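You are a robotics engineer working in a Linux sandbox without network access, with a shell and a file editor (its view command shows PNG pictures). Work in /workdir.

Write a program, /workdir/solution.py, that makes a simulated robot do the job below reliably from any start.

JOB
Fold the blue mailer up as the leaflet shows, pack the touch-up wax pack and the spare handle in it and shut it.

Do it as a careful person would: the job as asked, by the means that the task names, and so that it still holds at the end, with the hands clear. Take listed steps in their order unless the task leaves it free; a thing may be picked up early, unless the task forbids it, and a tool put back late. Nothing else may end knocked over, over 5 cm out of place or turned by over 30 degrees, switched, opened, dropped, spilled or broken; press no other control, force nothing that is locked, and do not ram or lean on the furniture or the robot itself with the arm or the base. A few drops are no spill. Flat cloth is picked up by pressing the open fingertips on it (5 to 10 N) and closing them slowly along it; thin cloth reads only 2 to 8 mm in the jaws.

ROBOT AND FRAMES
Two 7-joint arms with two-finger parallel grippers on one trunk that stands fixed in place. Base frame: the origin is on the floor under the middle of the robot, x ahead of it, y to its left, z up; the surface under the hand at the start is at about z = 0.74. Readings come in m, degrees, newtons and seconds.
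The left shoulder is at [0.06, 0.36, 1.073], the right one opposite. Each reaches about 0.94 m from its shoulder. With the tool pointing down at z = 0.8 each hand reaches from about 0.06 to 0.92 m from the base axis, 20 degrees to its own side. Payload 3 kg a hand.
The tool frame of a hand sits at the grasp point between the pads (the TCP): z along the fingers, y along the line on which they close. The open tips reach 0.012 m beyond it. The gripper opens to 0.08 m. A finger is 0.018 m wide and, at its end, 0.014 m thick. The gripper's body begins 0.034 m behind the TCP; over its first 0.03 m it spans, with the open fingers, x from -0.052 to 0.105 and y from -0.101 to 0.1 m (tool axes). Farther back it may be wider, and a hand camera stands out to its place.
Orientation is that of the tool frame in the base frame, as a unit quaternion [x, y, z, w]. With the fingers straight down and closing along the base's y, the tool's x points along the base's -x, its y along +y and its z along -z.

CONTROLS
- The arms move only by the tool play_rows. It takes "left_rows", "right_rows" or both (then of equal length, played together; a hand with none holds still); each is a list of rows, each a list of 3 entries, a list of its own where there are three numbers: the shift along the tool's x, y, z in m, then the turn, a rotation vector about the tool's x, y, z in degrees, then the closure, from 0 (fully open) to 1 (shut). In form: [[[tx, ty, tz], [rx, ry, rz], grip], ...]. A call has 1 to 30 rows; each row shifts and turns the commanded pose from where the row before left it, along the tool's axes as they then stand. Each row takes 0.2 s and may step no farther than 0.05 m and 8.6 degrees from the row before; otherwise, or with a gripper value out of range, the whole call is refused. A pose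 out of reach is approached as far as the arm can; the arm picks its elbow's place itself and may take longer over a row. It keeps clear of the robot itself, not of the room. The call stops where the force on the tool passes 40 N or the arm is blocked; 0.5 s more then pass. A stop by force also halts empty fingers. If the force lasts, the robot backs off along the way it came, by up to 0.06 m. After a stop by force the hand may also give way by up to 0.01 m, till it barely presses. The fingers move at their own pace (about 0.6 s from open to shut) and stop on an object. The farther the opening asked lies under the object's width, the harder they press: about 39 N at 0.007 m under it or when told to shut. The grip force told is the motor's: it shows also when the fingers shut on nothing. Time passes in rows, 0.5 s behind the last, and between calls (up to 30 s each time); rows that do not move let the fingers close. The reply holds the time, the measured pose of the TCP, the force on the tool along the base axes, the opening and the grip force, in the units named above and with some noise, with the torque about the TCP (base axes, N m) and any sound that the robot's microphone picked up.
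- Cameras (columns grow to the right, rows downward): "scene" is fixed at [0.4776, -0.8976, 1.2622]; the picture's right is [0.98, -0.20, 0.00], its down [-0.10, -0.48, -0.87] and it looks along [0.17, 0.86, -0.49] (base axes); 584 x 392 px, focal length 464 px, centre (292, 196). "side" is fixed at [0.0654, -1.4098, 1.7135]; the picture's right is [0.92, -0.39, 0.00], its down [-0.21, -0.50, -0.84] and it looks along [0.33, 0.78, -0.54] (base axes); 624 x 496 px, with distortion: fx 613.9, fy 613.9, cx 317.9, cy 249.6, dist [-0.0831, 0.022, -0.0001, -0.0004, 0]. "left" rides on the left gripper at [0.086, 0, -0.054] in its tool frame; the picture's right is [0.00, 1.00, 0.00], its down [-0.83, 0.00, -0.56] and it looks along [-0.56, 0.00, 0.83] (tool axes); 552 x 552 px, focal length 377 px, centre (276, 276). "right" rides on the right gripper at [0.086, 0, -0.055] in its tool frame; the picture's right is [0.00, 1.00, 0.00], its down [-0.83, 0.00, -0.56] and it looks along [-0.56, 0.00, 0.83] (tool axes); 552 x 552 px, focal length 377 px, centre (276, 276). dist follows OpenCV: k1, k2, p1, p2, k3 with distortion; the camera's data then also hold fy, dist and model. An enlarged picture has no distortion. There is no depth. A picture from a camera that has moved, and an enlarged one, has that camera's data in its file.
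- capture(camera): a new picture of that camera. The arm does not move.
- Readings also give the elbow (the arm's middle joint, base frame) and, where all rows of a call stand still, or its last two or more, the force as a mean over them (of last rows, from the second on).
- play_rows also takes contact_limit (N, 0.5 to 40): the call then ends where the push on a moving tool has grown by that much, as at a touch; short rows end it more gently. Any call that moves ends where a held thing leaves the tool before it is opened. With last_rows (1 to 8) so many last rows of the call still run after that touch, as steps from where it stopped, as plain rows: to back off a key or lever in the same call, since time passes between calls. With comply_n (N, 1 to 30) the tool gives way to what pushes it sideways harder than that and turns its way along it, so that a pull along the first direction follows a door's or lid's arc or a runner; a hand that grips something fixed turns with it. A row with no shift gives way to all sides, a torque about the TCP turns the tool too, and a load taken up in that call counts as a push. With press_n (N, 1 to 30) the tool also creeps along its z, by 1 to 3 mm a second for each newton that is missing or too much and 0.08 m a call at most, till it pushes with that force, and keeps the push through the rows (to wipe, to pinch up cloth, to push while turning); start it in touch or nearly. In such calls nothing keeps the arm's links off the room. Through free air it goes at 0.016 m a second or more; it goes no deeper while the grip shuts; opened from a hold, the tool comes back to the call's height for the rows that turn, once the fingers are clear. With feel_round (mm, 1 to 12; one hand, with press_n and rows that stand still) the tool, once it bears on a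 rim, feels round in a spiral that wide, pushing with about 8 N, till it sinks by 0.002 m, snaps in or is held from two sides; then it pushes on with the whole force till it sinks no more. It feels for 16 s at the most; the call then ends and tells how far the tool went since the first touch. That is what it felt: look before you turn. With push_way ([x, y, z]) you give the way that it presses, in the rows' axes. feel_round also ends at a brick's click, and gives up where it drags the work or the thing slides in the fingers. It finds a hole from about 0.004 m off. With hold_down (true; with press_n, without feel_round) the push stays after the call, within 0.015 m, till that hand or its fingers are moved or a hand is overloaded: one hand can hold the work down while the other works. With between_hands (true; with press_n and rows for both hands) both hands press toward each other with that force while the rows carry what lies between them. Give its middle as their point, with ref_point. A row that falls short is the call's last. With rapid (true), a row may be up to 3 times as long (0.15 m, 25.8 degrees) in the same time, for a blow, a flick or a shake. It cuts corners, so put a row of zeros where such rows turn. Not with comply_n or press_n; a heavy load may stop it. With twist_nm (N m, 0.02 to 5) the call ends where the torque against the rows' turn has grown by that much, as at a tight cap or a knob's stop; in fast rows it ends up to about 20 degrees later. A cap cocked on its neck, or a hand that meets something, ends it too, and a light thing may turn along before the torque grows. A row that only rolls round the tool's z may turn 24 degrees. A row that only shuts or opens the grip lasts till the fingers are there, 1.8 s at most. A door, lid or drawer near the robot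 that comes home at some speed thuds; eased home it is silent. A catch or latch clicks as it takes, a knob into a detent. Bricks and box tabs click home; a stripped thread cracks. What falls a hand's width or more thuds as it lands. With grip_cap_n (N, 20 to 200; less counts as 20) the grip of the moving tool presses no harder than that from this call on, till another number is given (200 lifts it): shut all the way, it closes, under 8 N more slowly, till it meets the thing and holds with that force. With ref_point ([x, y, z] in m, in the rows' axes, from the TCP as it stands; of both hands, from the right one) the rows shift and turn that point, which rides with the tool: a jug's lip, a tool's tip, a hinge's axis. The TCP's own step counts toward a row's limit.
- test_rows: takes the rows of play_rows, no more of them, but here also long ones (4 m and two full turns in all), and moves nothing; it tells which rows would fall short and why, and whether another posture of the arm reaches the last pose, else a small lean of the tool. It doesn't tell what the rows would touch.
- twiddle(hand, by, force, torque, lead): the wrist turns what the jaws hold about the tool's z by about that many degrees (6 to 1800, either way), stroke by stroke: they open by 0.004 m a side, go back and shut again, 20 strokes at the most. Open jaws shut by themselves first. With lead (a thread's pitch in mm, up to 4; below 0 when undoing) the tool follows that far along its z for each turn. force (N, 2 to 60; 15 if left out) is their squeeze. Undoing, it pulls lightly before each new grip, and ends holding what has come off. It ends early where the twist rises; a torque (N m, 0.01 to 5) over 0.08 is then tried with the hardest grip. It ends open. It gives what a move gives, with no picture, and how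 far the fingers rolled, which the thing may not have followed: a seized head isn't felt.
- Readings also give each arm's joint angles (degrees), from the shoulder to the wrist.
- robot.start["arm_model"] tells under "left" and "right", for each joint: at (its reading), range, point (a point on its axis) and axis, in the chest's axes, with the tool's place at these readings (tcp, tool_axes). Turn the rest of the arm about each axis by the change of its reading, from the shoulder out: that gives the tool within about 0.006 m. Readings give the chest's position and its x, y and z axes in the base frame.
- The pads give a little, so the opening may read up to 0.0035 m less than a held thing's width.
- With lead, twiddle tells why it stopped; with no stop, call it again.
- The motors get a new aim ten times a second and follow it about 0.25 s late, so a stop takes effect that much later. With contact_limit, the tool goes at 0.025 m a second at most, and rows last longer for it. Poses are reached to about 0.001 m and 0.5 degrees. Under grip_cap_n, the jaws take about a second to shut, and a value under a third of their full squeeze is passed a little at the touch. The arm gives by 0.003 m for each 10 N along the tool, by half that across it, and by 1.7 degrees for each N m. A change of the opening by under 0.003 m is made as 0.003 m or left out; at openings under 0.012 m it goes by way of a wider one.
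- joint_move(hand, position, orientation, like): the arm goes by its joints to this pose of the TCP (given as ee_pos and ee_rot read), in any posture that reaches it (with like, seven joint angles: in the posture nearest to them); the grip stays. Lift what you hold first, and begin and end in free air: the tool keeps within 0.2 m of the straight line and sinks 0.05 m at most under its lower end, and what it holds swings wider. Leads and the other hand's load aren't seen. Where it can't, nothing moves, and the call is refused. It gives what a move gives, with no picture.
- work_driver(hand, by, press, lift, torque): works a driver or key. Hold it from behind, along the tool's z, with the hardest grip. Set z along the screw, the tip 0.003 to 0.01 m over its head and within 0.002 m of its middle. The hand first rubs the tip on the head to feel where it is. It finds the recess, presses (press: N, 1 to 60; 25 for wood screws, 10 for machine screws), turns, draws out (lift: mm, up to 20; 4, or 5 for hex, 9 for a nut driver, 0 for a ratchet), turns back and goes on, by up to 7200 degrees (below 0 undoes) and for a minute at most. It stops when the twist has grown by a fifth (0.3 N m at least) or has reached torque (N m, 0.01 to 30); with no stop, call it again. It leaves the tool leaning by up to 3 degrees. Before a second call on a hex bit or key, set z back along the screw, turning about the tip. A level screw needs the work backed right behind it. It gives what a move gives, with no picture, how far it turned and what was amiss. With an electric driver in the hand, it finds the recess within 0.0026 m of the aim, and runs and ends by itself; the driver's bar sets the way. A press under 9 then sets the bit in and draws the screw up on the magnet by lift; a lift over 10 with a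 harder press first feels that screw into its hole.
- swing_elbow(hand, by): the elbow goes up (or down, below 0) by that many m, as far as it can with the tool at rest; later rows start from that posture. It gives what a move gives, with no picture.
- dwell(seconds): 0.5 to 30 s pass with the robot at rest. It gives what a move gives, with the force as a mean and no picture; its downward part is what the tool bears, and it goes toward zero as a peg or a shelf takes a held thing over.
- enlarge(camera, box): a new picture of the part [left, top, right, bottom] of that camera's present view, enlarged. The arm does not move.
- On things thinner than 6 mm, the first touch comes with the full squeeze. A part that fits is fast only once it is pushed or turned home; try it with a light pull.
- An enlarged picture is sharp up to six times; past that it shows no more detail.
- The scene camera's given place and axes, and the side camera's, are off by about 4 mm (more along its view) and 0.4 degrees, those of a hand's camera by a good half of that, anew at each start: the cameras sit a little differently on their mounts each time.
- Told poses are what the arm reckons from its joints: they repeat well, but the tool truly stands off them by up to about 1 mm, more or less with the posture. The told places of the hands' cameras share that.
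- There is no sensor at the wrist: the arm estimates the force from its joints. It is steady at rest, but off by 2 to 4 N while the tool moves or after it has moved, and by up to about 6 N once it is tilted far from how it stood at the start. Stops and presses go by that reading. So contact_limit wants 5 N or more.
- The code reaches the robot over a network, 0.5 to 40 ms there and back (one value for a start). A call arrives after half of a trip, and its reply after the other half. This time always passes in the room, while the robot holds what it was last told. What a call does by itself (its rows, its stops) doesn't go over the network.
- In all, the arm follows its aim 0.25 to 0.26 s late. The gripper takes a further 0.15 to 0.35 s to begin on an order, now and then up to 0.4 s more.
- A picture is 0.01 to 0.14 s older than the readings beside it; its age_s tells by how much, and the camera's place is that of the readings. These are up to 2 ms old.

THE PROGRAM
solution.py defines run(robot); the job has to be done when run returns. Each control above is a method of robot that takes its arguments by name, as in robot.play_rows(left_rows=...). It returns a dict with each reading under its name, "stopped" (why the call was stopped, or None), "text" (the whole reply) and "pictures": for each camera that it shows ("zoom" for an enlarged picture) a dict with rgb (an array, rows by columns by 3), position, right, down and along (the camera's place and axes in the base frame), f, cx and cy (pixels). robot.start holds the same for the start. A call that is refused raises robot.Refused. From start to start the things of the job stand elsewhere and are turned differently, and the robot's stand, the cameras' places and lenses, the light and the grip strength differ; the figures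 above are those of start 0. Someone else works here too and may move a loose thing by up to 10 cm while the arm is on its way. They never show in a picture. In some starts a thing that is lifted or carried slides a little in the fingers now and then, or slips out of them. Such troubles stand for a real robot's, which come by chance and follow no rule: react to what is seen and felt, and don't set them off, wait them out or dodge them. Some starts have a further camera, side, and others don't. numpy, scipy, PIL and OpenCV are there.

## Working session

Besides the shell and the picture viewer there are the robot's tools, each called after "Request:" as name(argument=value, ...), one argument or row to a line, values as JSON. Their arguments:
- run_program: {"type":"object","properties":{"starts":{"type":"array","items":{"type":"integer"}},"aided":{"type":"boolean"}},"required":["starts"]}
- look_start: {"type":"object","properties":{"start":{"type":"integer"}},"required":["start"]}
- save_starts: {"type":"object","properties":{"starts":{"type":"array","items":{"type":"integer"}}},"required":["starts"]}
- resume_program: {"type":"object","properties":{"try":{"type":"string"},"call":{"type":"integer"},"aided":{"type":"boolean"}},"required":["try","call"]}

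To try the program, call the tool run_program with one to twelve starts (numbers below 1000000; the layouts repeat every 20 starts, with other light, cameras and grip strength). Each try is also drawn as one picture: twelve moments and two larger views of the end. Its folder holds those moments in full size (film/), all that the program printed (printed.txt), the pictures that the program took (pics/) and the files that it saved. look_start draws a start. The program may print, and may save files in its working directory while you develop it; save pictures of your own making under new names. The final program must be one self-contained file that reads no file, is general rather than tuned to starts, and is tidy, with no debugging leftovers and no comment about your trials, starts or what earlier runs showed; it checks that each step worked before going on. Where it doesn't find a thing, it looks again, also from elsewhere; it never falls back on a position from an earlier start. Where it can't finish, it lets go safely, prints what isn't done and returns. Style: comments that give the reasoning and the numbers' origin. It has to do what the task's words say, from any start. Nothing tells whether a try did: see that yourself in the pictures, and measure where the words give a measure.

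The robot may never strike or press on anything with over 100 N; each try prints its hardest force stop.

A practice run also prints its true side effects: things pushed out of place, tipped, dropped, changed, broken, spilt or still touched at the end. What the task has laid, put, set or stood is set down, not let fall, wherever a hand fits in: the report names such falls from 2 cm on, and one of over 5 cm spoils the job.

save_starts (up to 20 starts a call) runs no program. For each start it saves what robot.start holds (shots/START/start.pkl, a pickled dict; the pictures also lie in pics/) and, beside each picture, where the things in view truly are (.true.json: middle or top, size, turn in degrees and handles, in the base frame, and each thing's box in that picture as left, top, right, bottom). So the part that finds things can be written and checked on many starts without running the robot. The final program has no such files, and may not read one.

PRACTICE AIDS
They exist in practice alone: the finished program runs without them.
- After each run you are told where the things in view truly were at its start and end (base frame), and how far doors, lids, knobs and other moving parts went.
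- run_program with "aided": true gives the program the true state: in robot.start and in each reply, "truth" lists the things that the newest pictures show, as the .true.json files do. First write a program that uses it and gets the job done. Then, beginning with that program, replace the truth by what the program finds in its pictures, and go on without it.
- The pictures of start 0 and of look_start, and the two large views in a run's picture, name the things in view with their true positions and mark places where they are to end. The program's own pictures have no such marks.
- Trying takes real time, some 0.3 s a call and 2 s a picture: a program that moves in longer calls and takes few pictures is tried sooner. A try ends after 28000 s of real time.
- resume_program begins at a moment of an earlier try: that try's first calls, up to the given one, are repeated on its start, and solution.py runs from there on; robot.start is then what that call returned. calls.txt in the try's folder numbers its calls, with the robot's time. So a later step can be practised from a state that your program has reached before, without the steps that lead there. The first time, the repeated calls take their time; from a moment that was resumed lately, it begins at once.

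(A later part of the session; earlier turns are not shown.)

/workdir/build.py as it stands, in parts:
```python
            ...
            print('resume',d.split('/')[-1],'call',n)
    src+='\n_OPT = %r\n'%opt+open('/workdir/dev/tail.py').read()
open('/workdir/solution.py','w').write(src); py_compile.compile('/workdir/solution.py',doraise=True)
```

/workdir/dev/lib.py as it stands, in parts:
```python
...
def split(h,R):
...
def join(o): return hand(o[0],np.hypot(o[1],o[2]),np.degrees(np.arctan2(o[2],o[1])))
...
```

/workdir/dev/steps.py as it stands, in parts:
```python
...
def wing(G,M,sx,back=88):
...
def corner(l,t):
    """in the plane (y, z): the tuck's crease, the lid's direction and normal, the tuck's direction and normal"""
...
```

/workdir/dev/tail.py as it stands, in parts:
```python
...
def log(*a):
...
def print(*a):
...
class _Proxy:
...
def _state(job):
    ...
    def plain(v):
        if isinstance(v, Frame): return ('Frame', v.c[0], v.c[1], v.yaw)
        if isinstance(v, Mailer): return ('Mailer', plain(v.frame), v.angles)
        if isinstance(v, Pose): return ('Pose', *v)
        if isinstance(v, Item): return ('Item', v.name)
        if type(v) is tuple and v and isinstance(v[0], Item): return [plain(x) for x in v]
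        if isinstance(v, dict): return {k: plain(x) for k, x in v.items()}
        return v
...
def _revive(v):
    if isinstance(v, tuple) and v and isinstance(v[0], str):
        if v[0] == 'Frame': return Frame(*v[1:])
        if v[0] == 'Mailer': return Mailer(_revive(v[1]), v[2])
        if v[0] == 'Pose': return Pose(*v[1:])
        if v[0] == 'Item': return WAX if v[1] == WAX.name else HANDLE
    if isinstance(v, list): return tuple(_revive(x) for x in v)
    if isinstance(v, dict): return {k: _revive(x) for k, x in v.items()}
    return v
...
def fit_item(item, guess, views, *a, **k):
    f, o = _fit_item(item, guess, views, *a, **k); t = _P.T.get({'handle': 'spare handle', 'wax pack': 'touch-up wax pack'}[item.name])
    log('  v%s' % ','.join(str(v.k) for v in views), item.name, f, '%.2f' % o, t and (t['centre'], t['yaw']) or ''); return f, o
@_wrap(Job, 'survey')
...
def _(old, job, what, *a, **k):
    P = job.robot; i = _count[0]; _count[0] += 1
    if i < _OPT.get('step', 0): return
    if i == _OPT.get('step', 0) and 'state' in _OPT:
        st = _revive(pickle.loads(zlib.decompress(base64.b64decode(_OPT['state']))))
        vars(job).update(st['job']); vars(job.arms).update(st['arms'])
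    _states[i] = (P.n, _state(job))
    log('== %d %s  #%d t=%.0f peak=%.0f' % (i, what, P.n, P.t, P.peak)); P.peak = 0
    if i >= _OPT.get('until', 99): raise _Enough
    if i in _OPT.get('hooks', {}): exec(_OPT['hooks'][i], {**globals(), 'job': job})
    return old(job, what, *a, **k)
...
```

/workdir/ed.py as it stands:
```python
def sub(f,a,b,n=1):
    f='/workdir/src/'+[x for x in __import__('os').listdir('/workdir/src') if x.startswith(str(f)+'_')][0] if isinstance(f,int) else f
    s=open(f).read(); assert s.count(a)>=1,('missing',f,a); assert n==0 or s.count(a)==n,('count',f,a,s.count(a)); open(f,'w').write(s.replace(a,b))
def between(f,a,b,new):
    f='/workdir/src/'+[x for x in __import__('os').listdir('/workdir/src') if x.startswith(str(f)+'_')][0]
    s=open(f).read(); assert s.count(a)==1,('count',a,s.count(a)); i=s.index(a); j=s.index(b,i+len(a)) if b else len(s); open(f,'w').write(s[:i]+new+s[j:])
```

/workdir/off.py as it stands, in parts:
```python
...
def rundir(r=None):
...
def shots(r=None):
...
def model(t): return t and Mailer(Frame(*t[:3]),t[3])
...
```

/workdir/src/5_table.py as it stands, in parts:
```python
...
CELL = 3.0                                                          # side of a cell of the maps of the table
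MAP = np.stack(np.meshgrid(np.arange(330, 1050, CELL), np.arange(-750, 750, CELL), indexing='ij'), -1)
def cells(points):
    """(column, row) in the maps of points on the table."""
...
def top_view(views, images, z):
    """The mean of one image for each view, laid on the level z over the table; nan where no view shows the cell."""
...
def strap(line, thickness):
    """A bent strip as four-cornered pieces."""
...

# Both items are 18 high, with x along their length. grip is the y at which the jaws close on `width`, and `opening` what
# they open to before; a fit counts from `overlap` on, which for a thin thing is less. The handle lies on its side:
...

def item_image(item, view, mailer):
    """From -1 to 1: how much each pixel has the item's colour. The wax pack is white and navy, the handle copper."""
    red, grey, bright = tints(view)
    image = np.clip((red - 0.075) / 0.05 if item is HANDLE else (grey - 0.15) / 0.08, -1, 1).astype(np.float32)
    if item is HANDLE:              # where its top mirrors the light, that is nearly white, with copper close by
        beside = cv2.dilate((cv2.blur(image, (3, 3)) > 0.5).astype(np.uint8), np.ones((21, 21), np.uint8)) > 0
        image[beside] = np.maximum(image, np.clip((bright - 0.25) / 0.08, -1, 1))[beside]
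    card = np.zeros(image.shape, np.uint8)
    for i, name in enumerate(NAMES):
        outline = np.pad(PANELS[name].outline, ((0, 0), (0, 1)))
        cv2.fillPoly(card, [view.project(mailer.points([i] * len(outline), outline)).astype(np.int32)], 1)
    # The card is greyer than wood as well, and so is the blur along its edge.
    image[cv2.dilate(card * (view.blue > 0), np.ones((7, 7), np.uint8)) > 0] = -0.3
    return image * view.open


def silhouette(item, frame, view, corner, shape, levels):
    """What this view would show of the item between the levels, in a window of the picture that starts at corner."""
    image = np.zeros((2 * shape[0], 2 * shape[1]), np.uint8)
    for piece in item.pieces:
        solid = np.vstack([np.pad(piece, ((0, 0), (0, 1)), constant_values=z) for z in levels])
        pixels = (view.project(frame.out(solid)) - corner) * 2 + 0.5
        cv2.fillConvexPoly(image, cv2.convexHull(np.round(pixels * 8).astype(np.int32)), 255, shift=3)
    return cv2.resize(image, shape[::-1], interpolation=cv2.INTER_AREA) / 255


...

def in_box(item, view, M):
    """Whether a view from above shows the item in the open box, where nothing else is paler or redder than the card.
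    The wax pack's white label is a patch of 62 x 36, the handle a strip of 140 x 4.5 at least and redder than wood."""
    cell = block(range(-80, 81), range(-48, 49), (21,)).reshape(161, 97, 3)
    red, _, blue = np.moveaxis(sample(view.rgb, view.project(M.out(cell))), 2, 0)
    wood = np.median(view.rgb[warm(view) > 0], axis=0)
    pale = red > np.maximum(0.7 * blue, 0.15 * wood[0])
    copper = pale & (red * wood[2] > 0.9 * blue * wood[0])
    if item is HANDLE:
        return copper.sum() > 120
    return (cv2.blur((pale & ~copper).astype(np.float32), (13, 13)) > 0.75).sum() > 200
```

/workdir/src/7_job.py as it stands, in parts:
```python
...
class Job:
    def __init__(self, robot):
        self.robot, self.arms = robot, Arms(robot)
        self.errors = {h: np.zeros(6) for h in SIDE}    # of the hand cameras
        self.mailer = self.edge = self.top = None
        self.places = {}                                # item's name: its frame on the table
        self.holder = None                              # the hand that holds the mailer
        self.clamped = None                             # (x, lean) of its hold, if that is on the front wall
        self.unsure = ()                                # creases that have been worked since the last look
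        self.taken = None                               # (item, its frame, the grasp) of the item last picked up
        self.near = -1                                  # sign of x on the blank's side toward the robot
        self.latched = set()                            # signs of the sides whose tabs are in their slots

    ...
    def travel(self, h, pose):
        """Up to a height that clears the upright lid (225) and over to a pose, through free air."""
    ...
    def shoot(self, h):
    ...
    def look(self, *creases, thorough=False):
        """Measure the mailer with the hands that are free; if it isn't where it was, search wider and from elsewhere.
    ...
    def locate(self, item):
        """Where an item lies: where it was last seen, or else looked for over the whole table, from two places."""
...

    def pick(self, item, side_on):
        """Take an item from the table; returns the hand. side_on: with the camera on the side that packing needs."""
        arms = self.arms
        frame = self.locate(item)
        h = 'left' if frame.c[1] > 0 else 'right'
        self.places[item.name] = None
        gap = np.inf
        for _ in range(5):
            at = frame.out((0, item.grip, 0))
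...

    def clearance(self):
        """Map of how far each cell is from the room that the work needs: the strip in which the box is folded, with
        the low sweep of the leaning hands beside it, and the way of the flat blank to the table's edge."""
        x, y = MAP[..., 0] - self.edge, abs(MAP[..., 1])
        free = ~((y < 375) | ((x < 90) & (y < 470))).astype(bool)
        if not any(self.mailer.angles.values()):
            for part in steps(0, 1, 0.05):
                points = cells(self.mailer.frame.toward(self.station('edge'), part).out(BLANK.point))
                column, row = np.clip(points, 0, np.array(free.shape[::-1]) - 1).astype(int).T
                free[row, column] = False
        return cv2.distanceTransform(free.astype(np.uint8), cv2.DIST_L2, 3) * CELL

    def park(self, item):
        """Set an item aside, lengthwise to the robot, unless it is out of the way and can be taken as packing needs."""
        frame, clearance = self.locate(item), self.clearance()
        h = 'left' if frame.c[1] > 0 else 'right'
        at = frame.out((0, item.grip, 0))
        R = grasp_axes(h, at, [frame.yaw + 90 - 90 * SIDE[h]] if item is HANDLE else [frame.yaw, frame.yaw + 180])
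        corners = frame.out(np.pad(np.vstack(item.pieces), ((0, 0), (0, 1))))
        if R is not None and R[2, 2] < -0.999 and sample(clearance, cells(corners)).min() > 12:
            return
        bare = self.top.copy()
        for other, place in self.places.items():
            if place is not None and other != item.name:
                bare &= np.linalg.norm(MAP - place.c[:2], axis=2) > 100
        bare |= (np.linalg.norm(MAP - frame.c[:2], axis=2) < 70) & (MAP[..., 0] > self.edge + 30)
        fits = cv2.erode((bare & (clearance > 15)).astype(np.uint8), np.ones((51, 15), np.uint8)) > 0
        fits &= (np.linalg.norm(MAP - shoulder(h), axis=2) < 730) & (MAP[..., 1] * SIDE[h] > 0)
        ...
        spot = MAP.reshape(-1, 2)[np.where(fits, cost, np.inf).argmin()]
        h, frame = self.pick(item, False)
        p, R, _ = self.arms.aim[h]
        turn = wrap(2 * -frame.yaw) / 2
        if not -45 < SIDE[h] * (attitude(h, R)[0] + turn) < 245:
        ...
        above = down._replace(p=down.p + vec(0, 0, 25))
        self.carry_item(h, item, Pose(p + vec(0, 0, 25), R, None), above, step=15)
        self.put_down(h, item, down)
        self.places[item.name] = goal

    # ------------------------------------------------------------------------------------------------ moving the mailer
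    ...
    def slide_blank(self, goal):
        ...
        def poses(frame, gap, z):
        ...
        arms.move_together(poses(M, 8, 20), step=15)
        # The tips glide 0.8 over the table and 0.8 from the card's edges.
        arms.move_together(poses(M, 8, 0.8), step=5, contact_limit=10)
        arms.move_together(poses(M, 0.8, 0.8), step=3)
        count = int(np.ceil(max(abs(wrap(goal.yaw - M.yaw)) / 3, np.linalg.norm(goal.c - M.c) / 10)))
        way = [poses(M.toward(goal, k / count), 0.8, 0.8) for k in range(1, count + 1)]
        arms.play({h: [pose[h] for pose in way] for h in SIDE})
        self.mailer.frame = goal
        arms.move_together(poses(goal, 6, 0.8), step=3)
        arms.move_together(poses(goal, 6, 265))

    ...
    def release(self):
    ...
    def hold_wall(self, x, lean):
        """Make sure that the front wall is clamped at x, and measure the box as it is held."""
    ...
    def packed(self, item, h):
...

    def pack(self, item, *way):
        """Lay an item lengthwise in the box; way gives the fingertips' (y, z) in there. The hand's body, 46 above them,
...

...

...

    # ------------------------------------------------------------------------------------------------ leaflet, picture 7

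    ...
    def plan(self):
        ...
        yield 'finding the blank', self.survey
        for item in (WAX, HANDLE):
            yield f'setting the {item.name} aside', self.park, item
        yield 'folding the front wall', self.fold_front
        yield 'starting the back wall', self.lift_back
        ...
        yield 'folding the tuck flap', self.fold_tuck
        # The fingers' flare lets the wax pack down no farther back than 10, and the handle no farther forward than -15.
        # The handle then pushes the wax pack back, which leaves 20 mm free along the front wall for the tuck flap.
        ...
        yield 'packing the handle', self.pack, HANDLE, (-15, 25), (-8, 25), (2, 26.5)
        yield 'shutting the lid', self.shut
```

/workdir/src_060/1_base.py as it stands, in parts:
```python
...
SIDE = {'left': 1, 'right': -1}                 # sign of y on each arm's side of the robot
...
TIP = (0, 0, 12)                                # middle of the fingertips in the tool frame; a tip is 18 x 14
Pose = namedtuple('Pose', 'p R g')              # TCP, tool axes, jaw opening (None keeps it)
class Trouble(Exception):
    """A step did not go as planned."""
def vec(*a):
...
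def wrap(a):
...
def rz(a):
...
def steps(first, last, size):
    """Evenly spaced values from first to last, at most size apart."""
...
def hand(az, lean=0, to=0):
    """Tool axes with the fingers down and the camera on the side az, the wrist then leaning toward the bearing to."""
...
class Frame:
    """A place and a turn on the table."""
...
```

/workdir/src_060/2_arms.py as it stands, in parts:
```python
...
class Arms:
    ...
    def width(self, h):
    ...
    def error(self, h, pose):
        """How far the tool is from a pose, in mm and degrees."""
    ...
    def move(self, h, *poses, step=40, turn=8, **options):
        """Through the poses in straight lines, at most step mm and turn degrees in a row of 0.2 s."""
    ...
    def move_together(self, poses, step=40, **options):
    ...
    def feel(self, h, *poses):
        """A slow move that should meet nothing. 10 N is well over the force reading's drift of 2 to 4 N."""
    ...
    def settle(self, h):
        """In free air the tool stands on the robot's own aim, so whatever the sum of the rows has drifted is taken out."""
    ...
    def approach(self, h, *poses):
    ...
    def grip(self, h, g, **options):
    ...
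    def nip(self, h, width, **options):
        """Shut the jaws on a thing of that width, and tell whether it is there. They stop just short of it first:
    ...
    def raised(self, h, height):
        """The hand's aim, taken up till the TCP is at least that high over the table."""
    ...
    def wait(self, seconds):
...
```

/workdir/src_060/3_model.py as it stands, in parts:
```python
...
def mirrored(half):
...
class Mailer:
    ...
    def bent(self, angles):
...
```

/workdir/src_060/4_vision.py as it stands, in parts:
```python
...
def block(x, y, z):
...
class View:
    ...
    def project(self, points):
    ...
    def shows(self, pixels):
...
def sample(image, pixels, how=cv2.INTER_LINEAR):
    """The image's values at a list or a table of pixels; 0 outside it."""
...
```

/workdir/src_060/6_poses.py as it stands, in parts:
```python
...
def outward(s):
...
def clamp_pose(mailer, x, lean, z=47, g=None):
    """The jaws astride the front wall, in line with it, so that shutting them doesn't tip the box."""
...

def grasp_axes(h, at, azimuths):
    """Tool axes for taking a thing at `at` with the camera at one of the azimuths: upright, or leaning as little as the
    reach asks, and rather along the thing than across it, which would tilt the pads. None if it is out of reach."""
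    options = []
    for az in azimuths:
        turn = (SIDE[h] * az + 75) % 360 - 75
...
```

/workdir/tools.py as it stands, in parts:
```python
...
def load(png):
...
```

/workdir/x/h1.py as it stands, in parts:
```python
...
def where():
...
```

View /workdir/view/a.png

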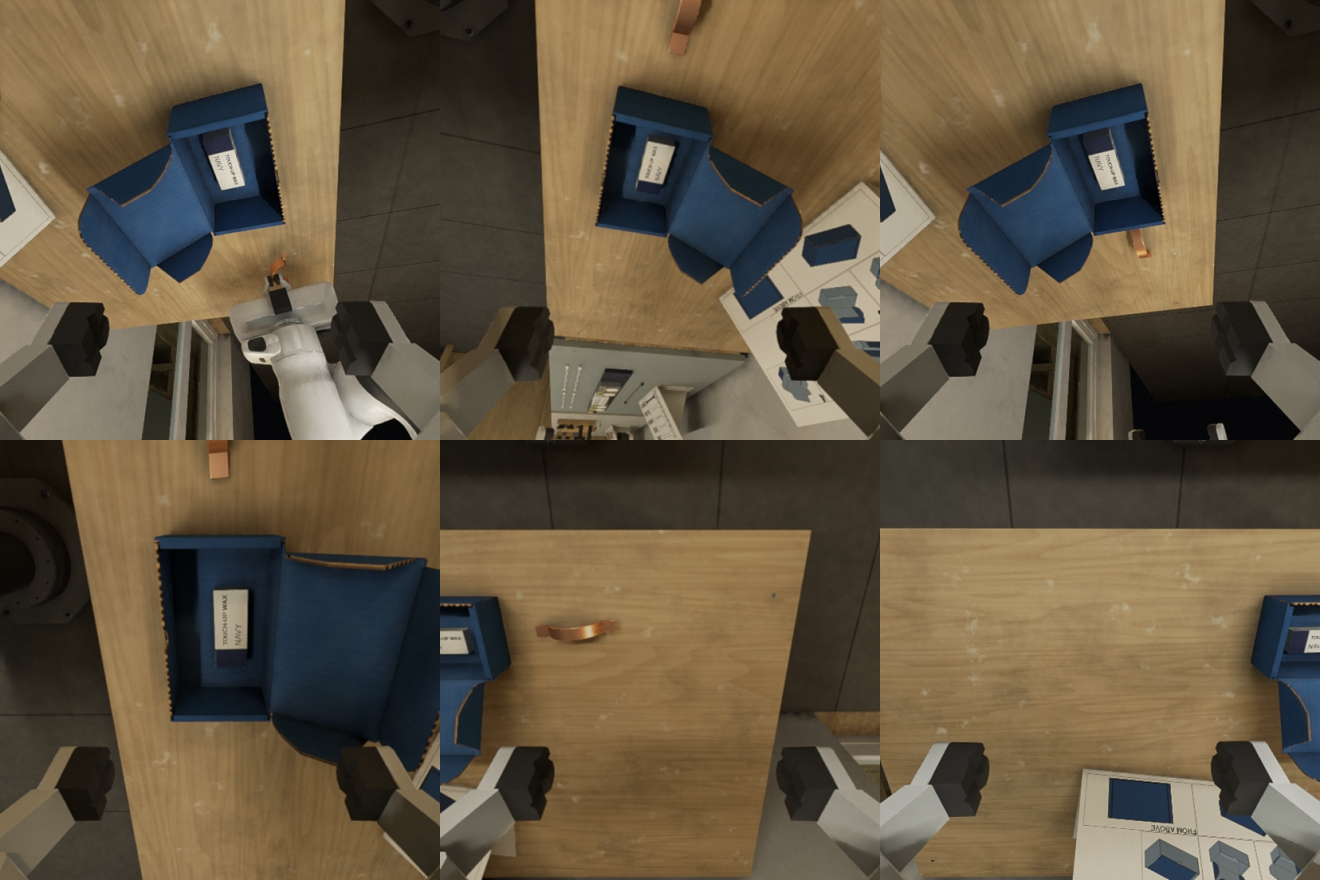

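```bash
cd /workdir && cat > x/c11.py <<'E'
from off import *
for d in sorted(glob.glob('/workdir/runs/059_*')+glob.glob('/workdir/runs/06[14]_*')):
    out={h:[] for h in SIDE}
    for n,name,t,r in pickle.load(open(d+'/trace.pkl','rb')):
        if name=='play_rows' and all(r[h+'_ee_pos'][2]<0.756 for h in SIDE):
            for h in SIDE: out[h].append(1000*r[h+'_ee_pos'][2]-752)
    if out['left']: print(d[-11:],*['%s %s'%(h[0],' '.join('%.1f'%z for z in out[h][:12])) for h in SIDE],sep=' | ')
E
./r x/c11.py; grep -h STOP runs/059_*/log.txt | grep "40 N" | cut -c1-90; grep -B3 "40 N" runs/059_start23/log.txt | cut -c1-100 | head
```

```text
059_start20 | l 1.2 0.7 0.6 0.7 1.3 1.1 1.3 1.4 | r 1.6 1.2 1.1 1.1 0.3 0.5 0.5 0.2
059_start22 | l 0.3 0.2 0.2 0.8 0.6 0.7 1.0 1.0 | r 1.0 0.4 0.6 0.5 0.6 0.4 0.9 0.6
059_start23 | l 0.7 0.8 2.0 1.8 0.8 1.2 1.2 1.1 | r 1.4 1.2 1.3 0.9 1.0 1.2 0.9 1.2
059_start31 | l 1.7 1.7 2.1 1.2 | r 1.3 1.5 0.7 1.1
059_start34 | l 1.4 0.7 1.2 1.0 0.6 0.5 0.4 1.3 | r 0.0 0.7 0.1 0.7 0.9 0.5 1.0 1.4
059_start35 | l 0.6 0.8 0.0 -0.1 | r 0.3 0.4 0.6 0.4
061_start24 | l 0.6 0.5 0.6 0.3 1.1 0.6 0.8 1.4 1.0 0.4 0.7 0.8 | r 0.4 0.3 0.3 0.3 0.2 0.5 0.4 0.4 1.0 1.1 1.0 1.4
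061_start25 | l 0.7 1.2 0.9 0.8 0.5 0.8 0.9 0.8 0.4 0.5 0.7 0.5 | r 1.0 1.1 0.4 0.4 0.3 0.4 0.3 0.3 0.7 1.2 0.9 1.0
061_start26 | l 1.1 1.0 1.3 1.4 0.3 0.2 0.4 0.4 | r 1.8 0.8 2.7 2.7 1.6 1.9 1.8 1.6
061_start27 | l 1.1 0.6 0.9 1.2 3.7 | r 0.6 0.8 1.0 0.6 -17.4
061_start29 | l 0.7 0.7 0.6 0.6 | r 1.2 1.3 1.5 1.9
064_start21 | l 0.9 0.2 0.2 0.6 | r 0.6 0.5 0.2 0.0
064_start30 | l 0.5 1.1 1.7 1.4 0.6 1.2 3.8 | r 0.5 0.5 1.0 0.9 0.7 0.7 -17.3
064_start32 | l 1.2 1.1 1.2 1.1 1.2 1.6 1.4 0.9 | r 0.8 0.8 1.1 1.2 1.4 1.1 1.2 1.5
064_start33 | l 0.6 0.6 1.7 0.6 3.7 | r 1.3 1.4 2.2 1.9 -16.8
064_start36 | l 0.7 0.3 0.3 0.4 0.5 0.5 0.2 0.5 0.2 0.3 0.2 0.4 | r 1.4 1.3 1.2 1.0 1.3 1.2 1.9 1.4 1.2 1.1 1.4 1.1
064_start37 | l 0.9 0.4 1.2 0.2 0.2 0.1 0.2 0.4 0.6 1.4 1.0 | r 0.9 0.8 0.3 0.8 0.7 0.2 0.3 1.3 0.9 1.4 1.5
064_start38 | l 0.8 1.5 1.3 0.4 3.8 | r 0.9 0.8 1.0 1.2 -16.5
  STOP #122 stopped in row 11 (right hand): the force on the tool passed its limit at 40 N
  v17,18 0.93 0s (481.7 59.1 176.4) err[-1.5 1.4 -0.1]
  v19 0.91 0s (481.8 59.8 176.4) err[-1.6 0.7 -0.1]
  v20 0.91 0s (481.8 59.8 176.3) err[-1.6 0.7 -0.2]
  STOP #122 stopped in row 11 (right hand): the force on the tool passed its limit at 40 N (the read
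```

```bash
cd /workdir && cp -r src src_064 && cat > x/ed6.py <<'E'
from ed import *
between(5,'# Both items are 18 high','def item_image','''def laid(pieces, height):
    """Solids, each as its four lower and then its four upper corners."""
    return np.array([[(x, y, z) for z in (0, height) for x, y in piece] for piece in pieces])


WAX, HANDLE = 'wax pack', 'handle'
BOW = strap(mirrored([(62.5, 14.3), (41.5, 14.3), (34, 1), (25, -6.7), (13, -12.2), (4, -14.2)]), 4.5)

# The ways in which an item can lie, x along its length: as it is found, and as it may land after a slip.
# The jaws close on `width` at y = grip. A fit counts from `overlap` on, which for a thin thing is less.
# way is the fingertips' (y, z) in the box. The fingers' flare lets the wax pack down no farther back than 10, so the
# handle is let down in front of it and pushes it back; that leaves 20 mm free along the front wall for the tuck flap.
Lie = namedtuple('Lie', 'item solids grip width overlap way')
LIES = [Lie(WAX, laid(strap([(-45, 0), (45, 0)], 36), 18), 0, 36, 0.8, [(10, 28)]),
        Lie(WAX, laid(strap([(-45, 0), (45, 0)], 18), 36), 0, 18, 0.8, [(12, 33)]),
        Lie(HANDLE, laid(BOW, 18), -14.2, 4.5, 0.68, [(-15, 25), (-8, 25), (2, 26.5)]),
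        Lie(HANDLE, np.array([[(x, y, 16.5 - down) for x, down in piece for y in (-9, 9)] for piece in BOW]), 0, 18, 0.68,
            [(-24, 40), (-2, 40), (-2, 30)])]
Place = namedtuple('Place', 'lie frame')


def hang(lie):
    """How far the item hangs below the fingertips. They take its top 8 mm only, as they can't get far down the box."""
    return lie.solids[..., 2].max() - 8


''')
between(5,'def silhouette(','def in_box','''def silhouette(solids, frame, view, corner, shape):
    """What this view would show of the solids, in a window of the picture that starts at corner."""
    image = np.zeros((2 * shape[0], 2 * shape[1]), np.uint8)
    for pixels in (view.project(frame.out(solids)) - corner) * 2 + 0.5:
        cv2.fillConvexPoly(image, cv2.convexHull(np.round(pixels * 8).astype(np.int32)), 255, shift=3)
    return cv2.resize(image, shape[::-1], interpolation=cv2.INTER_AREA) / 255


def fit_item(lie, guess, views, images):
    """Shift and turn the item till it covers its colour. Returns its frame and the overlap (0 to 1) of the two.
    Only its top has to show that colour: in the shade its sides take on the wood's."""
    windows = []
    for view, image in zip(views, images):
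        pixels = view.project(guess.out(block((-85, 85), (-45, 45), (0, 36))))
        (left, top), (right, bottom) = np.clip([pixels.min(0), pixels.max(0)], 0, image.shape[::-1]).astype(int)
        if view.shows(view.project(guess.out([(0, 0, 9)])))[0]:
            windows.append((view, vec(left, top), image[top:bottom, left:right]))
    if not windows:
        return guess, 0

    def drawn(x):
        return [(*(silhouette(solids, Frame(*x), view, corner, part.shape) for solids in (lie.solids, lie.solids[:, 4:])),
                 part) for view, corner, part in windows]

    def misfit(x):
        return -sum((np.where(part > 0, whole, 0.9 * top + 0.1 * whole) * part).sum() for whole, top, part in drawn(x))

    x = vec(*guess.c[:2], guess.yaw)
    x = minimize(misfit, x, method='Nelder-Mead',
                 options={'initial_simplex': x + np.vstack([np.zeros(3), 4 * np.eye(3)]), 'xatol': 0.2, 'fatol': 5}).x
    both = either = 0
    for whole, top, part in drawn(x):
        around = cv2.dilate(whole, np.ones((13, 13), np.uint8)) > 0.5
        both += ((whole > 0.5) & (part > 0)).sum()
        either += (((top > 0.5) & (part < 0)) | (around & (part > 0))).sum()
    return Frame(*x), both / max(either, 1)


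def slide_footprint(lie, colour, area):
    """The frame in the part `area` of the map at which the item's footprint holds the most of its colour, and a ring
    around that the least."""
    found = []
    for yaw in range(0, 360 if lie.grip else 180, 10):
        foot = np.zeros((61, 61), np.uint8)
        for corners in lie.solids @ rz(yaw)[1::-1].T / CELL + 30:
            cv2.fillConvexPoly(foot, cv2.convexHull(np.round(corners * 8).astype(np.int32)), 1, shift=3)
        ring = cv2.dilate(foot, np.ones((11, 11), np.uint8)) - cv2.dilate(foot, np.ones((5, 5), np.uint8))
        score = np.where(area, cv2.filter2D(colour, -1, foot / foot.sum() - ring / ring.sum()), -9)
        found.append((score.max(), yaw, MAP.reshape(-1, 2)[score.argmax()]))
    _, yaw, spot = max(found, key=lambda f: f[0])
    return Frame(*spot, yaw)


def find_item(item, views, mailer, area):
    """The item's Place in the part `area` of the map, or None."""
    images = [item_image(item, view, mailer) for view in views]
    best, margin = None, 0
    for lie in (lie for lie in LIES if lie.item == item):
        colour = np.nan_to_num(top_view(views, images, 0.6 * lie.solids[:, 4:, 2].mean()), nan=-0.5)
        frame, overlap = fit_item(lie, slide_footprint(lie, colour, area), views, images)
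        if overlap - lie.overlap > margin:
            best, margin = Place(lie, frame), overlap - lie.overlap
    return best


''')
sub(5,'item is HANDLE','item == HANDLE',0)
sub(7,"# item's name: its frame on the table","# item: its Place on the table, None while that isn't known")
sub(7,"# (item, its frame, the grasp) of the item last picked up","# the Place of the item last picked up, and the grasp")
between(7,'    def pick(self, item, side_on):','    def clearance','''    def pick(self, item, for_box):
        """Take an item from the table; returns the hand."""
        arms = self.arms
        lie, frame = self.locate(item)
        h = 'left' if frame.c[1] > 0 else 'right'
        self.places[item] = None
        gap = np.inf
        for _ in range(5):
            at = frame.out((0, lie.grip, hang(lie)))
            R = grasp_axes(h, at, azimuths(h, lie, frame, for_box))
            if R is None:
                raise Trouble(f'the {item} is out of reach')
            grasp = Pose(at - R @ vec(*TIP), R, lie.width + 20)
            hover = grasp._replace(p=grasp.p - 70 * R[:, 2], g=80)
            self.travel(h, hover) if arms.error(h, hover)[0] > 60 else arms.approach(h, hover)
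            if gap < 4:             # two looks in a row agree
                break
            seen = find_item(item, [self.shoot(h)], self.mailer, np.linalg.norm(MAP - at[:2], axis=2) < 140)
            if seen is None:
                raise Trouble(f'the {item} is not where it was')
            if not seen.lie.grip and abs(wrap(seen.frame.yaw - frame.yaw)) > 90:       # its two ends look alike
                seen = Place(seen.lie, Frame(*seen.frame.c[:2], seen.frame.yaw + 180))
            gap = seen.frame.gap(frame) if seen.lie is lie else np.inf
            lie, frame = seen
        else:
            raise Trouble(f'the {item} does not lie still')
        arms.move(h, grasp._replace(p=grasp.p - 25 * R[:, 2]), step=12)
        arms.feel(h, grasp)
        if not arms.nip(h, lie.width, grip_cap_n=25):          # the wax pack is a light carton
            raise Trouble(f'the jaws missed the {item}')
        arms.carrying, self.taken = h, (lie, frame, grasp._replace(g=None))
        return h

    def carry_item(self, h, *poses, **options):
        arms, lie = self.arms, self.taken[0]
        try:
            arms.move(h, *poses, **options)
        except Trouble:
            arms.wait(1)            # jaws that have lost their load need this long to shut
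            raise
        finally:
            if arms.width(h) < lie.width / 2:
                arms.carrying = None
        if not arms.carrying:
            raise Trouble(f'the {lie.item} slipped out')

    def put_down(self, h, *poses):
        """Take the item the last of its way by feel, and let go of it wherever that ends."""
        arms = self.arms
        with suppress(Trouble):
            arms.feel(h, *poses)
        arms.carrying = None
        arms.grip(h, self.taken[0].width + 8, grip_cap_n=200)
        p, R, _ = arms.aim[h]
        arms.move(h, Pose(p - 45 * R[:, 2], R, None), step=10)

    def put_back(self, h):
        lie, frame, grasp = self.taken
        over_box = np.linalg.norm((self.arms.aim[h].p - self.mailer.frame.c)[:2]) < 250
        now = self.arms.raised(h, 150 if over_box else hang(lie) + 35)
        self.carry_item(h, now, grasp._replace(p=vec(*grasp.p[:2], now.p[2])),
                        grasp._replace(p=grasp.p + vec(0, 0, 20)), step=15)
        self.put_down(h, grasp)
        self.places[lie.item] = Place(lie, frame)

''')
between(7,'    def park(self, item):','        bare |= (np.linalg','''    def park(self, item):
        """Set an item aside, lengthwise to the robot, unless it is out of the way and can be taken as packing needs."""
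        (lie, frame), clearance = self.locate(item), self.clearance()
        h = 'left' if frame.c[1] > 0 else 'right'
        R = grasp_axes(h, frame.out((0, lie.grip, 0)), azimuths(h, lie, frame, True))
        if R is not None and R[2, 2] < -0.999 and sample(clearance, cells(frame.out(lie.solids))).min() > 12:
            return
        bare = self.top.copy()
        for other, place in self.places.items():
            if place is not None and other != item:
                bare &= np.linalg.norm(MAP - place.frame.c[:2], axis=2) > 100
''')
sub(7,'''        h, frame = self.pick(item, False)
        p, R, _ = self.arms.aim[h]
''','''        h = self.pick(item, False)
        lie, frame, (p, R, _) = self.taken
''')
sub(7,'''        self.carry_item(h, item, Pose(p + vec(0, 0, 25), R, None), above, step=15)
        self.put_down(h, item, down)
        self.places[item.name] = goal
''','''        self.carry_item(h, Pose(p + vec(0, 0, 25), R, None), above, step=15)
        self.put_down(h, down)
        self.places[item] = Place(lie, goal)
''')
between(7,'    def pack(self, item, *way):','    # ------------------------------------------------------------------------------------------------ leaflet, picture 7','''    def tip_back(self):
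        """Lift the box's front till what is in it slides to the back, out of the tuck flap's way."""
        self.hold_wall(-22, 12)
        way = [clamp_pose(self.mailer.bent({'base': a}), *self.clamped) for a in steps(0, 44, 4)]
        self.arms.move(self.holder, *way)
        self.arms.wait(1)
        self.arms.move(self.holder, *way[::-1])
        self.release()

    def pack(self, item):
        """Lay an item lengthwise in the box. The hand's body, 46 above the fingertips, comes to rest between the front
        wall and the lid, and gets lowest when it leans 8 degrees to the front."""
        arms = self.arms
        self.look()
        if self.places[item] is None and self.packed(item, 'left'):
            return self.tip_back()  # it left the jaws over the box, and may lie anywhere in it
        h = self.pick(item, True)
        M, s, lie = self.mailer.frame, -SIDE[h], self.taken[0]
        low = hang(lie) + 25

        def pose(x, z, y=lie.way[0][0]):
            return M.pose((x, y, z), hand(outward(s), 8, -90))

        # The item stays low till the box has been measured again and only the wall is left. At 120 the hand clears the wing.
        self.carry_item(h, arms.raised(h, low + 5), pose(s * 290, low), step=20)
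        self.holder = h
        M = self.look()
        self.holder = None
        self.carry_item(h, pose(s * 260, low), pose(s * 190, 120), pose(0, 120), pose(0, 85), step=20)
        arms.settle(h)
        self.put_down(h, *[pose(0, z, y) for y, z in lie.way])
        if not self.packed(item, h):
            raise Trouble('it is not to be seen in the box')

''')
between(7,"        # The fingers' flare lets the wax pack down","        yield 'shutting the lid'",'''        for item in (WAX, HANDLE):
            yield f'packing the {item}', self.pack, item
''')
sub(7,'item.name','item',0)
sub(7,'''        # The tips glide 0.8 over the table and 0.8 from the card's edges.
        arms.move_together(poses(M, 8, 0.8), step=5, contact_limit=10)
        arms.move_together(poses(M, 0.8, 0.8), step=3)
''','''        # The tips glide 0.8 from the card's edges, and nearly halfway up them: a tip that touches the table sticks there.
        arms.move_together(poses(M, 8, 1.4), step=5, contact_limit=10)
        arms.move_together(poses(M, 0.8, 1.4), step=3)
''')
sub(7,'k / count), 0.8, 0.8)','k / count), 0.8, 1.4)')
sub(7,'poses(goal, 6, 0.8)','poses(goal, 6, 1.4)')
sub(6,'def grasp_axes(h, at, azimuths):','''def azimuths(h, lie, frame, for_box):
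    """The sides on which the camera may be when an item is taken. Over the box it is on the arm's side, and there the
    bow of a lying handle must point away from the robot."""
    return [frame.yaw + 90 - 90 * SIDE[h]] if for_box and lie.grip else [frame.yaw, frame.yaw + 180]


def grasp_axes(h, at, choices):''')
sub(6,'with the camera at one of the azimuths: upright','with the camera at one of these azimuths: upright')
sub(6,'for az in azimuths:','for az in choices:')
T='/workdir/dev/tail.py'
sub(T,'''        if isinstance(v, Item): return ('Item', v.name)
        if type(v) is tuple and v and isinstance(v[0], Item): return [plain(x) for x in v]
''','''        if isinstance(v, Lie): return ('Lie', [l is v for l in LIES].index(True))
        if isinstance(v, Place): return ('Place', plain(v.lie), plain(v.frame))
        if type(v) is tuple and v and isinstance(v[0], Lie): return [plain(x) for x in v]
''')
sub(T,'''        if v[0] == 'Item': return WAX if v[1] == WAX.name else HANDLE
''','''        if v[0] == 'Item': return LIES[0 if v[1] == WAX else 2]
        if v[0] == 'Lie': return LIES[v[1]]
        if v[0] == 'Place': return Place(_revive(v[1]), _revive(v[2]))
''')
sub(T,'''[item.name])
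    log('  v%s' % ','.join(str(v.k) for v in views), item.name, f,''','''[item.item])
    log('  v%s' % ','.join(str(v.k) for v in views), item.item, [l is item for l in LIES].index(True), f,''')
sub(T,'''vars(job.arms).update(st['arms'])
''','''vars(job.arms).update(st['arms'])
        job.places = {n: Place(LIES[0 if n == WAX else 2], p) if isinstance(p, Frame) else p for n, p in job.places.items()}
''')
E
./r x/ed6.py && cat > x/c8.py <<'E'
from off import *
import re
for d in [rundir(r) for r in sys.argv[1:]]:
    r=d.split('/')[-1].replace('start',''); S=shots(r); L=open(d+'/log.txt').read(); out=[]; done=set()
    for m in re.finditer(r'  v([\d,]+) (handle|wax pack) \d? ?(\(.*?\)) (\S+)',L):
        if m.group(1,2) in done: continue
        done.add(m.group(1,2))
        ks=[int(k) for k in m.group(1).split(',')]; item=m.group(2)
        s=S[ks[-1]]; V=[view(S[k]) for k in ks]; T=s['truth']['spare handle' if item==HANDLE else 'touch-up wax pack']; F=Frame(*(1000*vec(*T['centre'][:2])),T['yaw'])
        M=model(s['prior'])
        if ks[0]==0: E={x['h']:x['error'] for x in S[6:]}; V=[view(S[k],E.get(S[k]['h'])) for k in ks]
        os_=[]; _f=fit_item
        def fit_item(*a): x=_f(*a); os_.append(x[1]); return x
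        p=find_item(item,V,M,(MAP[...,0]>470) if len(V)>1 else np.linalg.norm(MAP-F.c[:2],axis=2)<140); fit_item=_f
        out.append('%s%d %.2f,%.2f/%s'%(item[0],len(V),*os_,'NONE' if p is None else '%.0f'%np.linalg.norm(p.frame.c-F.c)))
    print(r,' '.join(out))
E
./r x/c8.py 64_30 64_21 59_23 59_35 59_31 64_38 58
```

```text
Traceback (most recent call last):
  File "/workdir/x/c8.py", line 15, in <module>
    out.append('%s%d %.2f,%.2f/%s'%(item[0],len(V),*os_,'NONE' if p is None else '%.0f'%np.linalg.norm(p.frame.c-F.c)))
               ~~~~~~~~~~~~~~~~~~~^~~~~~~~~~~~~~~~~~~~~~~~~~~~~~~~~~~~~~~~~~~~~~~~~~~~~~~~~~~~~~~~~~~~~~~~~~~~~~~~~~~~
TypeError: must be real number, not str
```

```bash
cd /workdir && sed -i 's/^import re/import re, off/; s/        def fit_item(\*a): x=_f(\*a); os_.append(x\[1\]); return x/        def spy(*a): x=_f(*a); os_.append(x[1]); return x\n        off.fit_item=spy/; s/; fit_item=_f$/; off.fit_item=_f/' x/c8.py && ./r x/c8.py 64_30 64_21 59_23 59_35 59_31 64_38 58
```

```text
064_30 w6 0.95,0.69/1 h6 0.79,0.37/1 w1 0.99,0.79/0 h1 0.84,0.42/1 w1 1.00,0.79/1 h1 0.92,0.43/1 h1 0.91,0.44/1 h4 0.48,0.79/1 h4 0.44,0.75/1 h4 0.47,0.78/0 h4 0.45,0.74/1 h4 0.47,0.78/0 h4 0.44,0.74/1
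064_21 w6 0.96,0.75/1 h6 0.84,0.48/0 w1 0.99,0.78/1 h1 0.89,0.43/1 w1 0.98,0.79/0 h1 0.93,0.44/1
059_23 w6 0.96,0.73/2 h6 0.79,0.43/3 w1 1.00,0.79/0 w4 0.98,0.76/3 w1 0.99,0.79/1 h1 0.89,0.44/3 w1 0.99,0.80/2 h1 0.90,0.42/1 h1 0.92,0.43/1
059_35 w6 0.97,0.79/1 h6 0.88,0.33/0 w1 0.99,0.73/1 h1 0.94,0.43/0 w1 0.99,0.79/1 h1 0.90,0.42/1 h1 0.91,0.43/0
059_31 w6 0.97,0.71/3 h6 0.78,0.47/2 w1 0.98,0.77/0 h1 0.86,0.42/2 h1 0.86,0.42/2 w1 0.99,0.77/1 h1 0.93,0.43/1 h1 0.94,0.43/1
064_38 w6 0.96,0.76/3 h6 0.79,0.41/0 h1 0.88,0.44/1 w1 0.99,0.79/1 h1 0.83,0.45/2
058_8 w1 0.99,0.78/1 h1 0.83,0.43/1 h1 0.85,0.45/0 h4 0.90,0.46/0 h1 0.75,0.44/2 h1 0.78,0.46/1
```

```bash
cd /workdir && sed -i 's/-14.2, 4.5, 0.68,/-14.2, 4.5, 0.62,/; s/0, 18, 0.68,/0, 18, 0.62,/' src/5_table.py && ./build.py from=64_30:19
```

```text
resume 064_start30 call 527
```

Request:
resume_program(
  try="064_start30",
  call=527,
  aided=true,
)

```text
start 30: the program ran to its end; ended at 1070 s after 128 calls; force stops 1, the hardest at 40 N; side effects: none; picture: runs/065_start30/film.png
truly, at the start (base frame, m): blue mailer middle [0.719, -0.121, 0.741], turned 117.0 degrees; touch-up wax pack middle [0.651, -0.392, 0.749], turned -32.0 degrees; blue mailer inside top [0.716, -0.123, 0.743], turned 117.0 degrees; spare handle middle [0.641, 0.242, 0.749], turned 126.0 degrees; blue mailer left lid wing middle [0.616, -0.29, 0.741], turned to 0.0 degrees (shut 90.0, open 0.0); blue mailer left back ear middle [0.696, -0.26, 0.741], turned to 0.0 degrees (shut 90.0, open 0.0); blue mailer lid middle [0.57, -0.196, 0.741], turned to -0.0 degrees (shut 90.0, open 0.0); blue mailer tuck flap middle [0.499, -0.232, 0.741], turned to -0.0 degrees (shut 90.0, open 0.0); blue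 mailer back wall middle [0.644, -0.159, 0.741], turned to -0.0 degrees (shut 90.0, open 0.0); blue mailer left outer wall middle [0.775, -0.232, 0.741], turned to -0.0 degrees (shut 90.0, open 0.0); blue mailer left wall top middle [0.79, -0.262, 0.741], turned to 0.0 degrees (shut 90.0, open 0.0); blue mailer left inner wall middle [0.805, -0.292, 0.741], turned to 0.0 degrees (shut 90.0, open 0.0); blue mailer right inner wall middle [0.634, 0.05, 0.741], turned to 0.0 degrees (shut 90.0, open 0.0); blue mailer right lid wing middle [0.523, -0.103, 0.741], turned to 0.0 degrees (shut 90.0, open 0.0); blue mailer right wall top middle [0.649, 0.02, 0.741], turned to 0.0 degrees (shut 90.0, open 0.0); blue mailer right back ear middle [0.594, -0.057, 0.741], turned to 0.0 degrees (shut 90.0, open 0.0)
truly, at the end (base frame, m): blue mailer middle [0.636, 0.002, 0.741], turned -90.0 degrees; touch-up wax pack middle [0.665, -0.002, 0.752], turned 90.0 degrees; blue mailer inside top [0.64, 0.002, 0.743], turned -90.0 degrees; spare handle middle [0.638, 0.003, 0.76], turned 90.0 degrees; blue mailer right wall top middle [0.636, -0.088, 0.803], turned to 88.5 degrees (shut 90.0, open 0.0); blue mailer left wall top middle [0.636, 0.092, 0.803], turned to 88.3 degrees (shut 90.0, open 0.0); blue mailer right back ear middle [0.666, -0.088, 0.77], turned to 89.5 degrees (shut 90.0, open 0.0); blue mailer left back ear middle [0.666, 0.092, 0.77], turned to 89.5 degrees (shut 90.0, open 0.0); blue mailer right lid wing middle [0.637, -0.079, 0.778], turned to 92.8 degrees (shut 90.0, open 0.0); blue mailer left lid wing middle [0.637, 0.084, 0.778], turned to 90.8 degrees (shut 90.0, open 0.0); blue mailer right outer wall middle [0.636, -0.092, 0.772], turned to 89.5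 degrees (shut 90.0, open 0.0); blue mailer right inner wall middle [0.636, -0.084, 0.773], turned to 90.8 degrees (shut 90.0, open 0.0); blue mailer left outer wall middle [0.636, 0.095, 0.772], turned to 89.5 degrees (shut 90.0, open 0.0); blue mailer left inner wall middle [0.636, 0.088, 0.773], turned to 91.0 degrees (shut 90.0, open 0.0); blue mailer right front ear middle [0.606, -0.088, 0.771], turned to 89.5 degrees (shut 90.0, open 0.0); blue mailer lid middle [0.636, 0.002, 0.8], turned to 91.3 degrees (shut 90.0, open 0.0)
truly, parts that move: blue mailer left lid wing turns from 90 (shut) to 0 (open) degrees: 0 at the start, 0 to 158.2 on the way, 90.8 at the end; blue mailer left back ear turns from 90 (shut) to 0 (open) degrees: 0 at the start, -27.8 to 147.3 on the way, 89.5 at the end; blue mailer lid turns from 90 (shut) to 0 (open) degrees: -0 at the start, -106 to 91.3 on the way, 91.3 at the end; blue mailer tuck flap turns from 90 (shut) to 0 (open) degrees: -0 at the start, -3.7 to 118.1 on the way, 88.3 at the end; blue mailer back wall turns from 90 (shut) to 0 (open) degrees: -0 at the start, -0 to 148.4 on the way, 91.2 at the end; blue mailer left outer wall turns from 90 (shut) to 0 (open) degrees: -0 at the start, -0 to 90.4 on the way, 89.5 at the end; blue mailer left wall top turns from 90 (shut) to 0 (open) degrees: 0 at the start, 0 to 99.3 on the way, 88.3 at the end; blue mailer left inner wall turns from 90 (shut) to 0 (open) degrees: 0 at the start, 0 to 109.2 on the way, 91 at the end
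packing the handle: stopped in row 9 (left hand): the held thing left 
The mailer is folded, packed and shut.
```

```bash
cd /workdir && ./L 65 40 | cut -c1-120
```

```text
/workdir/runs/065_start30
== 19 packing the handle  #527 t=888 peak=2
  v0,1 0.79 0s (636.5 3.9 -89.8) err[-0.5 0.5 0.2] F90 L-62 B90 be+89 be-89 fe-89 fe+89 o+90 t+88 i+91 o-90 t-88 i-91 w-
  v2 handle 2 (668.5 411.0 177.6) 0.92 ([0.669, 0.412, 0.749], 177.0)
  v2 handle 3 (704.8 402.5 154.7) 0.43 ([0.669, 0.412, 0.749], 177.0)
  v3 handle 2 (668.3 411.2 177.6) 0.92 ([0.669, 0.412, 0.749], 177.0)
  v3 handle 3 (703.8 404.2 157.4) 0.44 ([0.669, 0.412, 0.749], 177.0)
  v4 0.89 0s (636.2 4.9 -90.2) err[-1.6 0.2 -0.2] F90 L-62 B90 be+89 be-89 fe-89 fe+89 o+90 t+88 i+91 o-90 t-88 i-91 w-9
  STOP #551 stopped in row 9 (left hand): the held thing left the tool; the commanded pose is now the  [ 0.7 -1.6 -0.2] 
PRINT packing the handle: stopped in row 9 (left hand): the held thing left the tool; the commanded pose i
  v5,6 0.78 0s (636.5 4.7 -89.9) err[-1.3 0.5 0.1] F90 L-62 B90 be+89 be-89 fe-89 fe+89 o+90 t+88 i+91 o-90 t-88 i-91 w-
  v8,9,10,11 handle 2 (628.3 196.0 80.0) 0.46 ([0.631, 0.207, 0.757], 92.0)
  v8,9,10,11 handle 3 (629.6 207.3 92.0) 0.76 ([0.631, 0.207, 0.757], 92.0)
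  v12 handle 2 (628.4 205.3 80.8) 0.54 ([0.631, 0.207, 0.757], 92.0)
  v12 handle 3 (630.0 208.2 92.0) 0.89 ([0.631, 0.207, 0.757], 92.0)
  v13 0.89 0s (636.4 4.8 -90.2) err[-1.5 0.4 -0.2] F89 L-62 B90 be+89 be-89 fe-89 fe+89 o+90 t+88 i+91 o-90 t-88 i-91 w-
== 20 shutting the lid  #600 t=983 peak=4
  v15,16 0.77 1s (637.2 4.3 -89.9) err[-1.0 1.2 0.1] F90 L-62 B90 be+89 be-89 fe-89 fe+89 o+90 t+88 i+91 o-90 t-88 i-91 
  v17 0.87 0s (637.1 4.6 -90.3) err[-1.4 1.1 -0.3] F89 L-62 B91 be+89 be-89 fe-89 fe+89 o+90 t+88 i+91 o-90 t-88 i-91 w-
  v18 0.87 0s (637.3 5.1 -90.3) err[-1.9 1.3 -0.3] F89 L-61 B91 be+89 be-89 fe-89 fe+89 o+90 t+88 i+91 o-90 t-88 i-91 w-
  v19 0.75 0s (637.9 5.0 -90.9) err[-2.1 0.9 -0.9] F89 L19 B90 be+89 be-89 fe-89 fe+89 o+90 t+88 i+91 o-90 t-88 i-91 w-9
  v20,21 0.74 1s (636.3 3.2 -89.9) err[-1.2 0.3 0.1] F89 L83 B92 be+89 be-89 fe-89 fe+89 o+90 t+88 i+91 o-90 t-88 i-91 w
  v22,23 0.71 1s (634.2 2.9 -89.6) err[-0.9 -1.8 0.4] F91 L93 B85 be+89 be-89 fe-89 fe+89 o+90 t+88 i+91 o-90 t-88 i-91 
PRINT The mailer is folded, packed and shut.
END #655 t=1070 peak=19 cpu=6
```

```bash
cd /workdir; ./build.py from=59_35:20 "hook=20:job.tip_back()"
```

```text
resume 059_start35 call 516
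```

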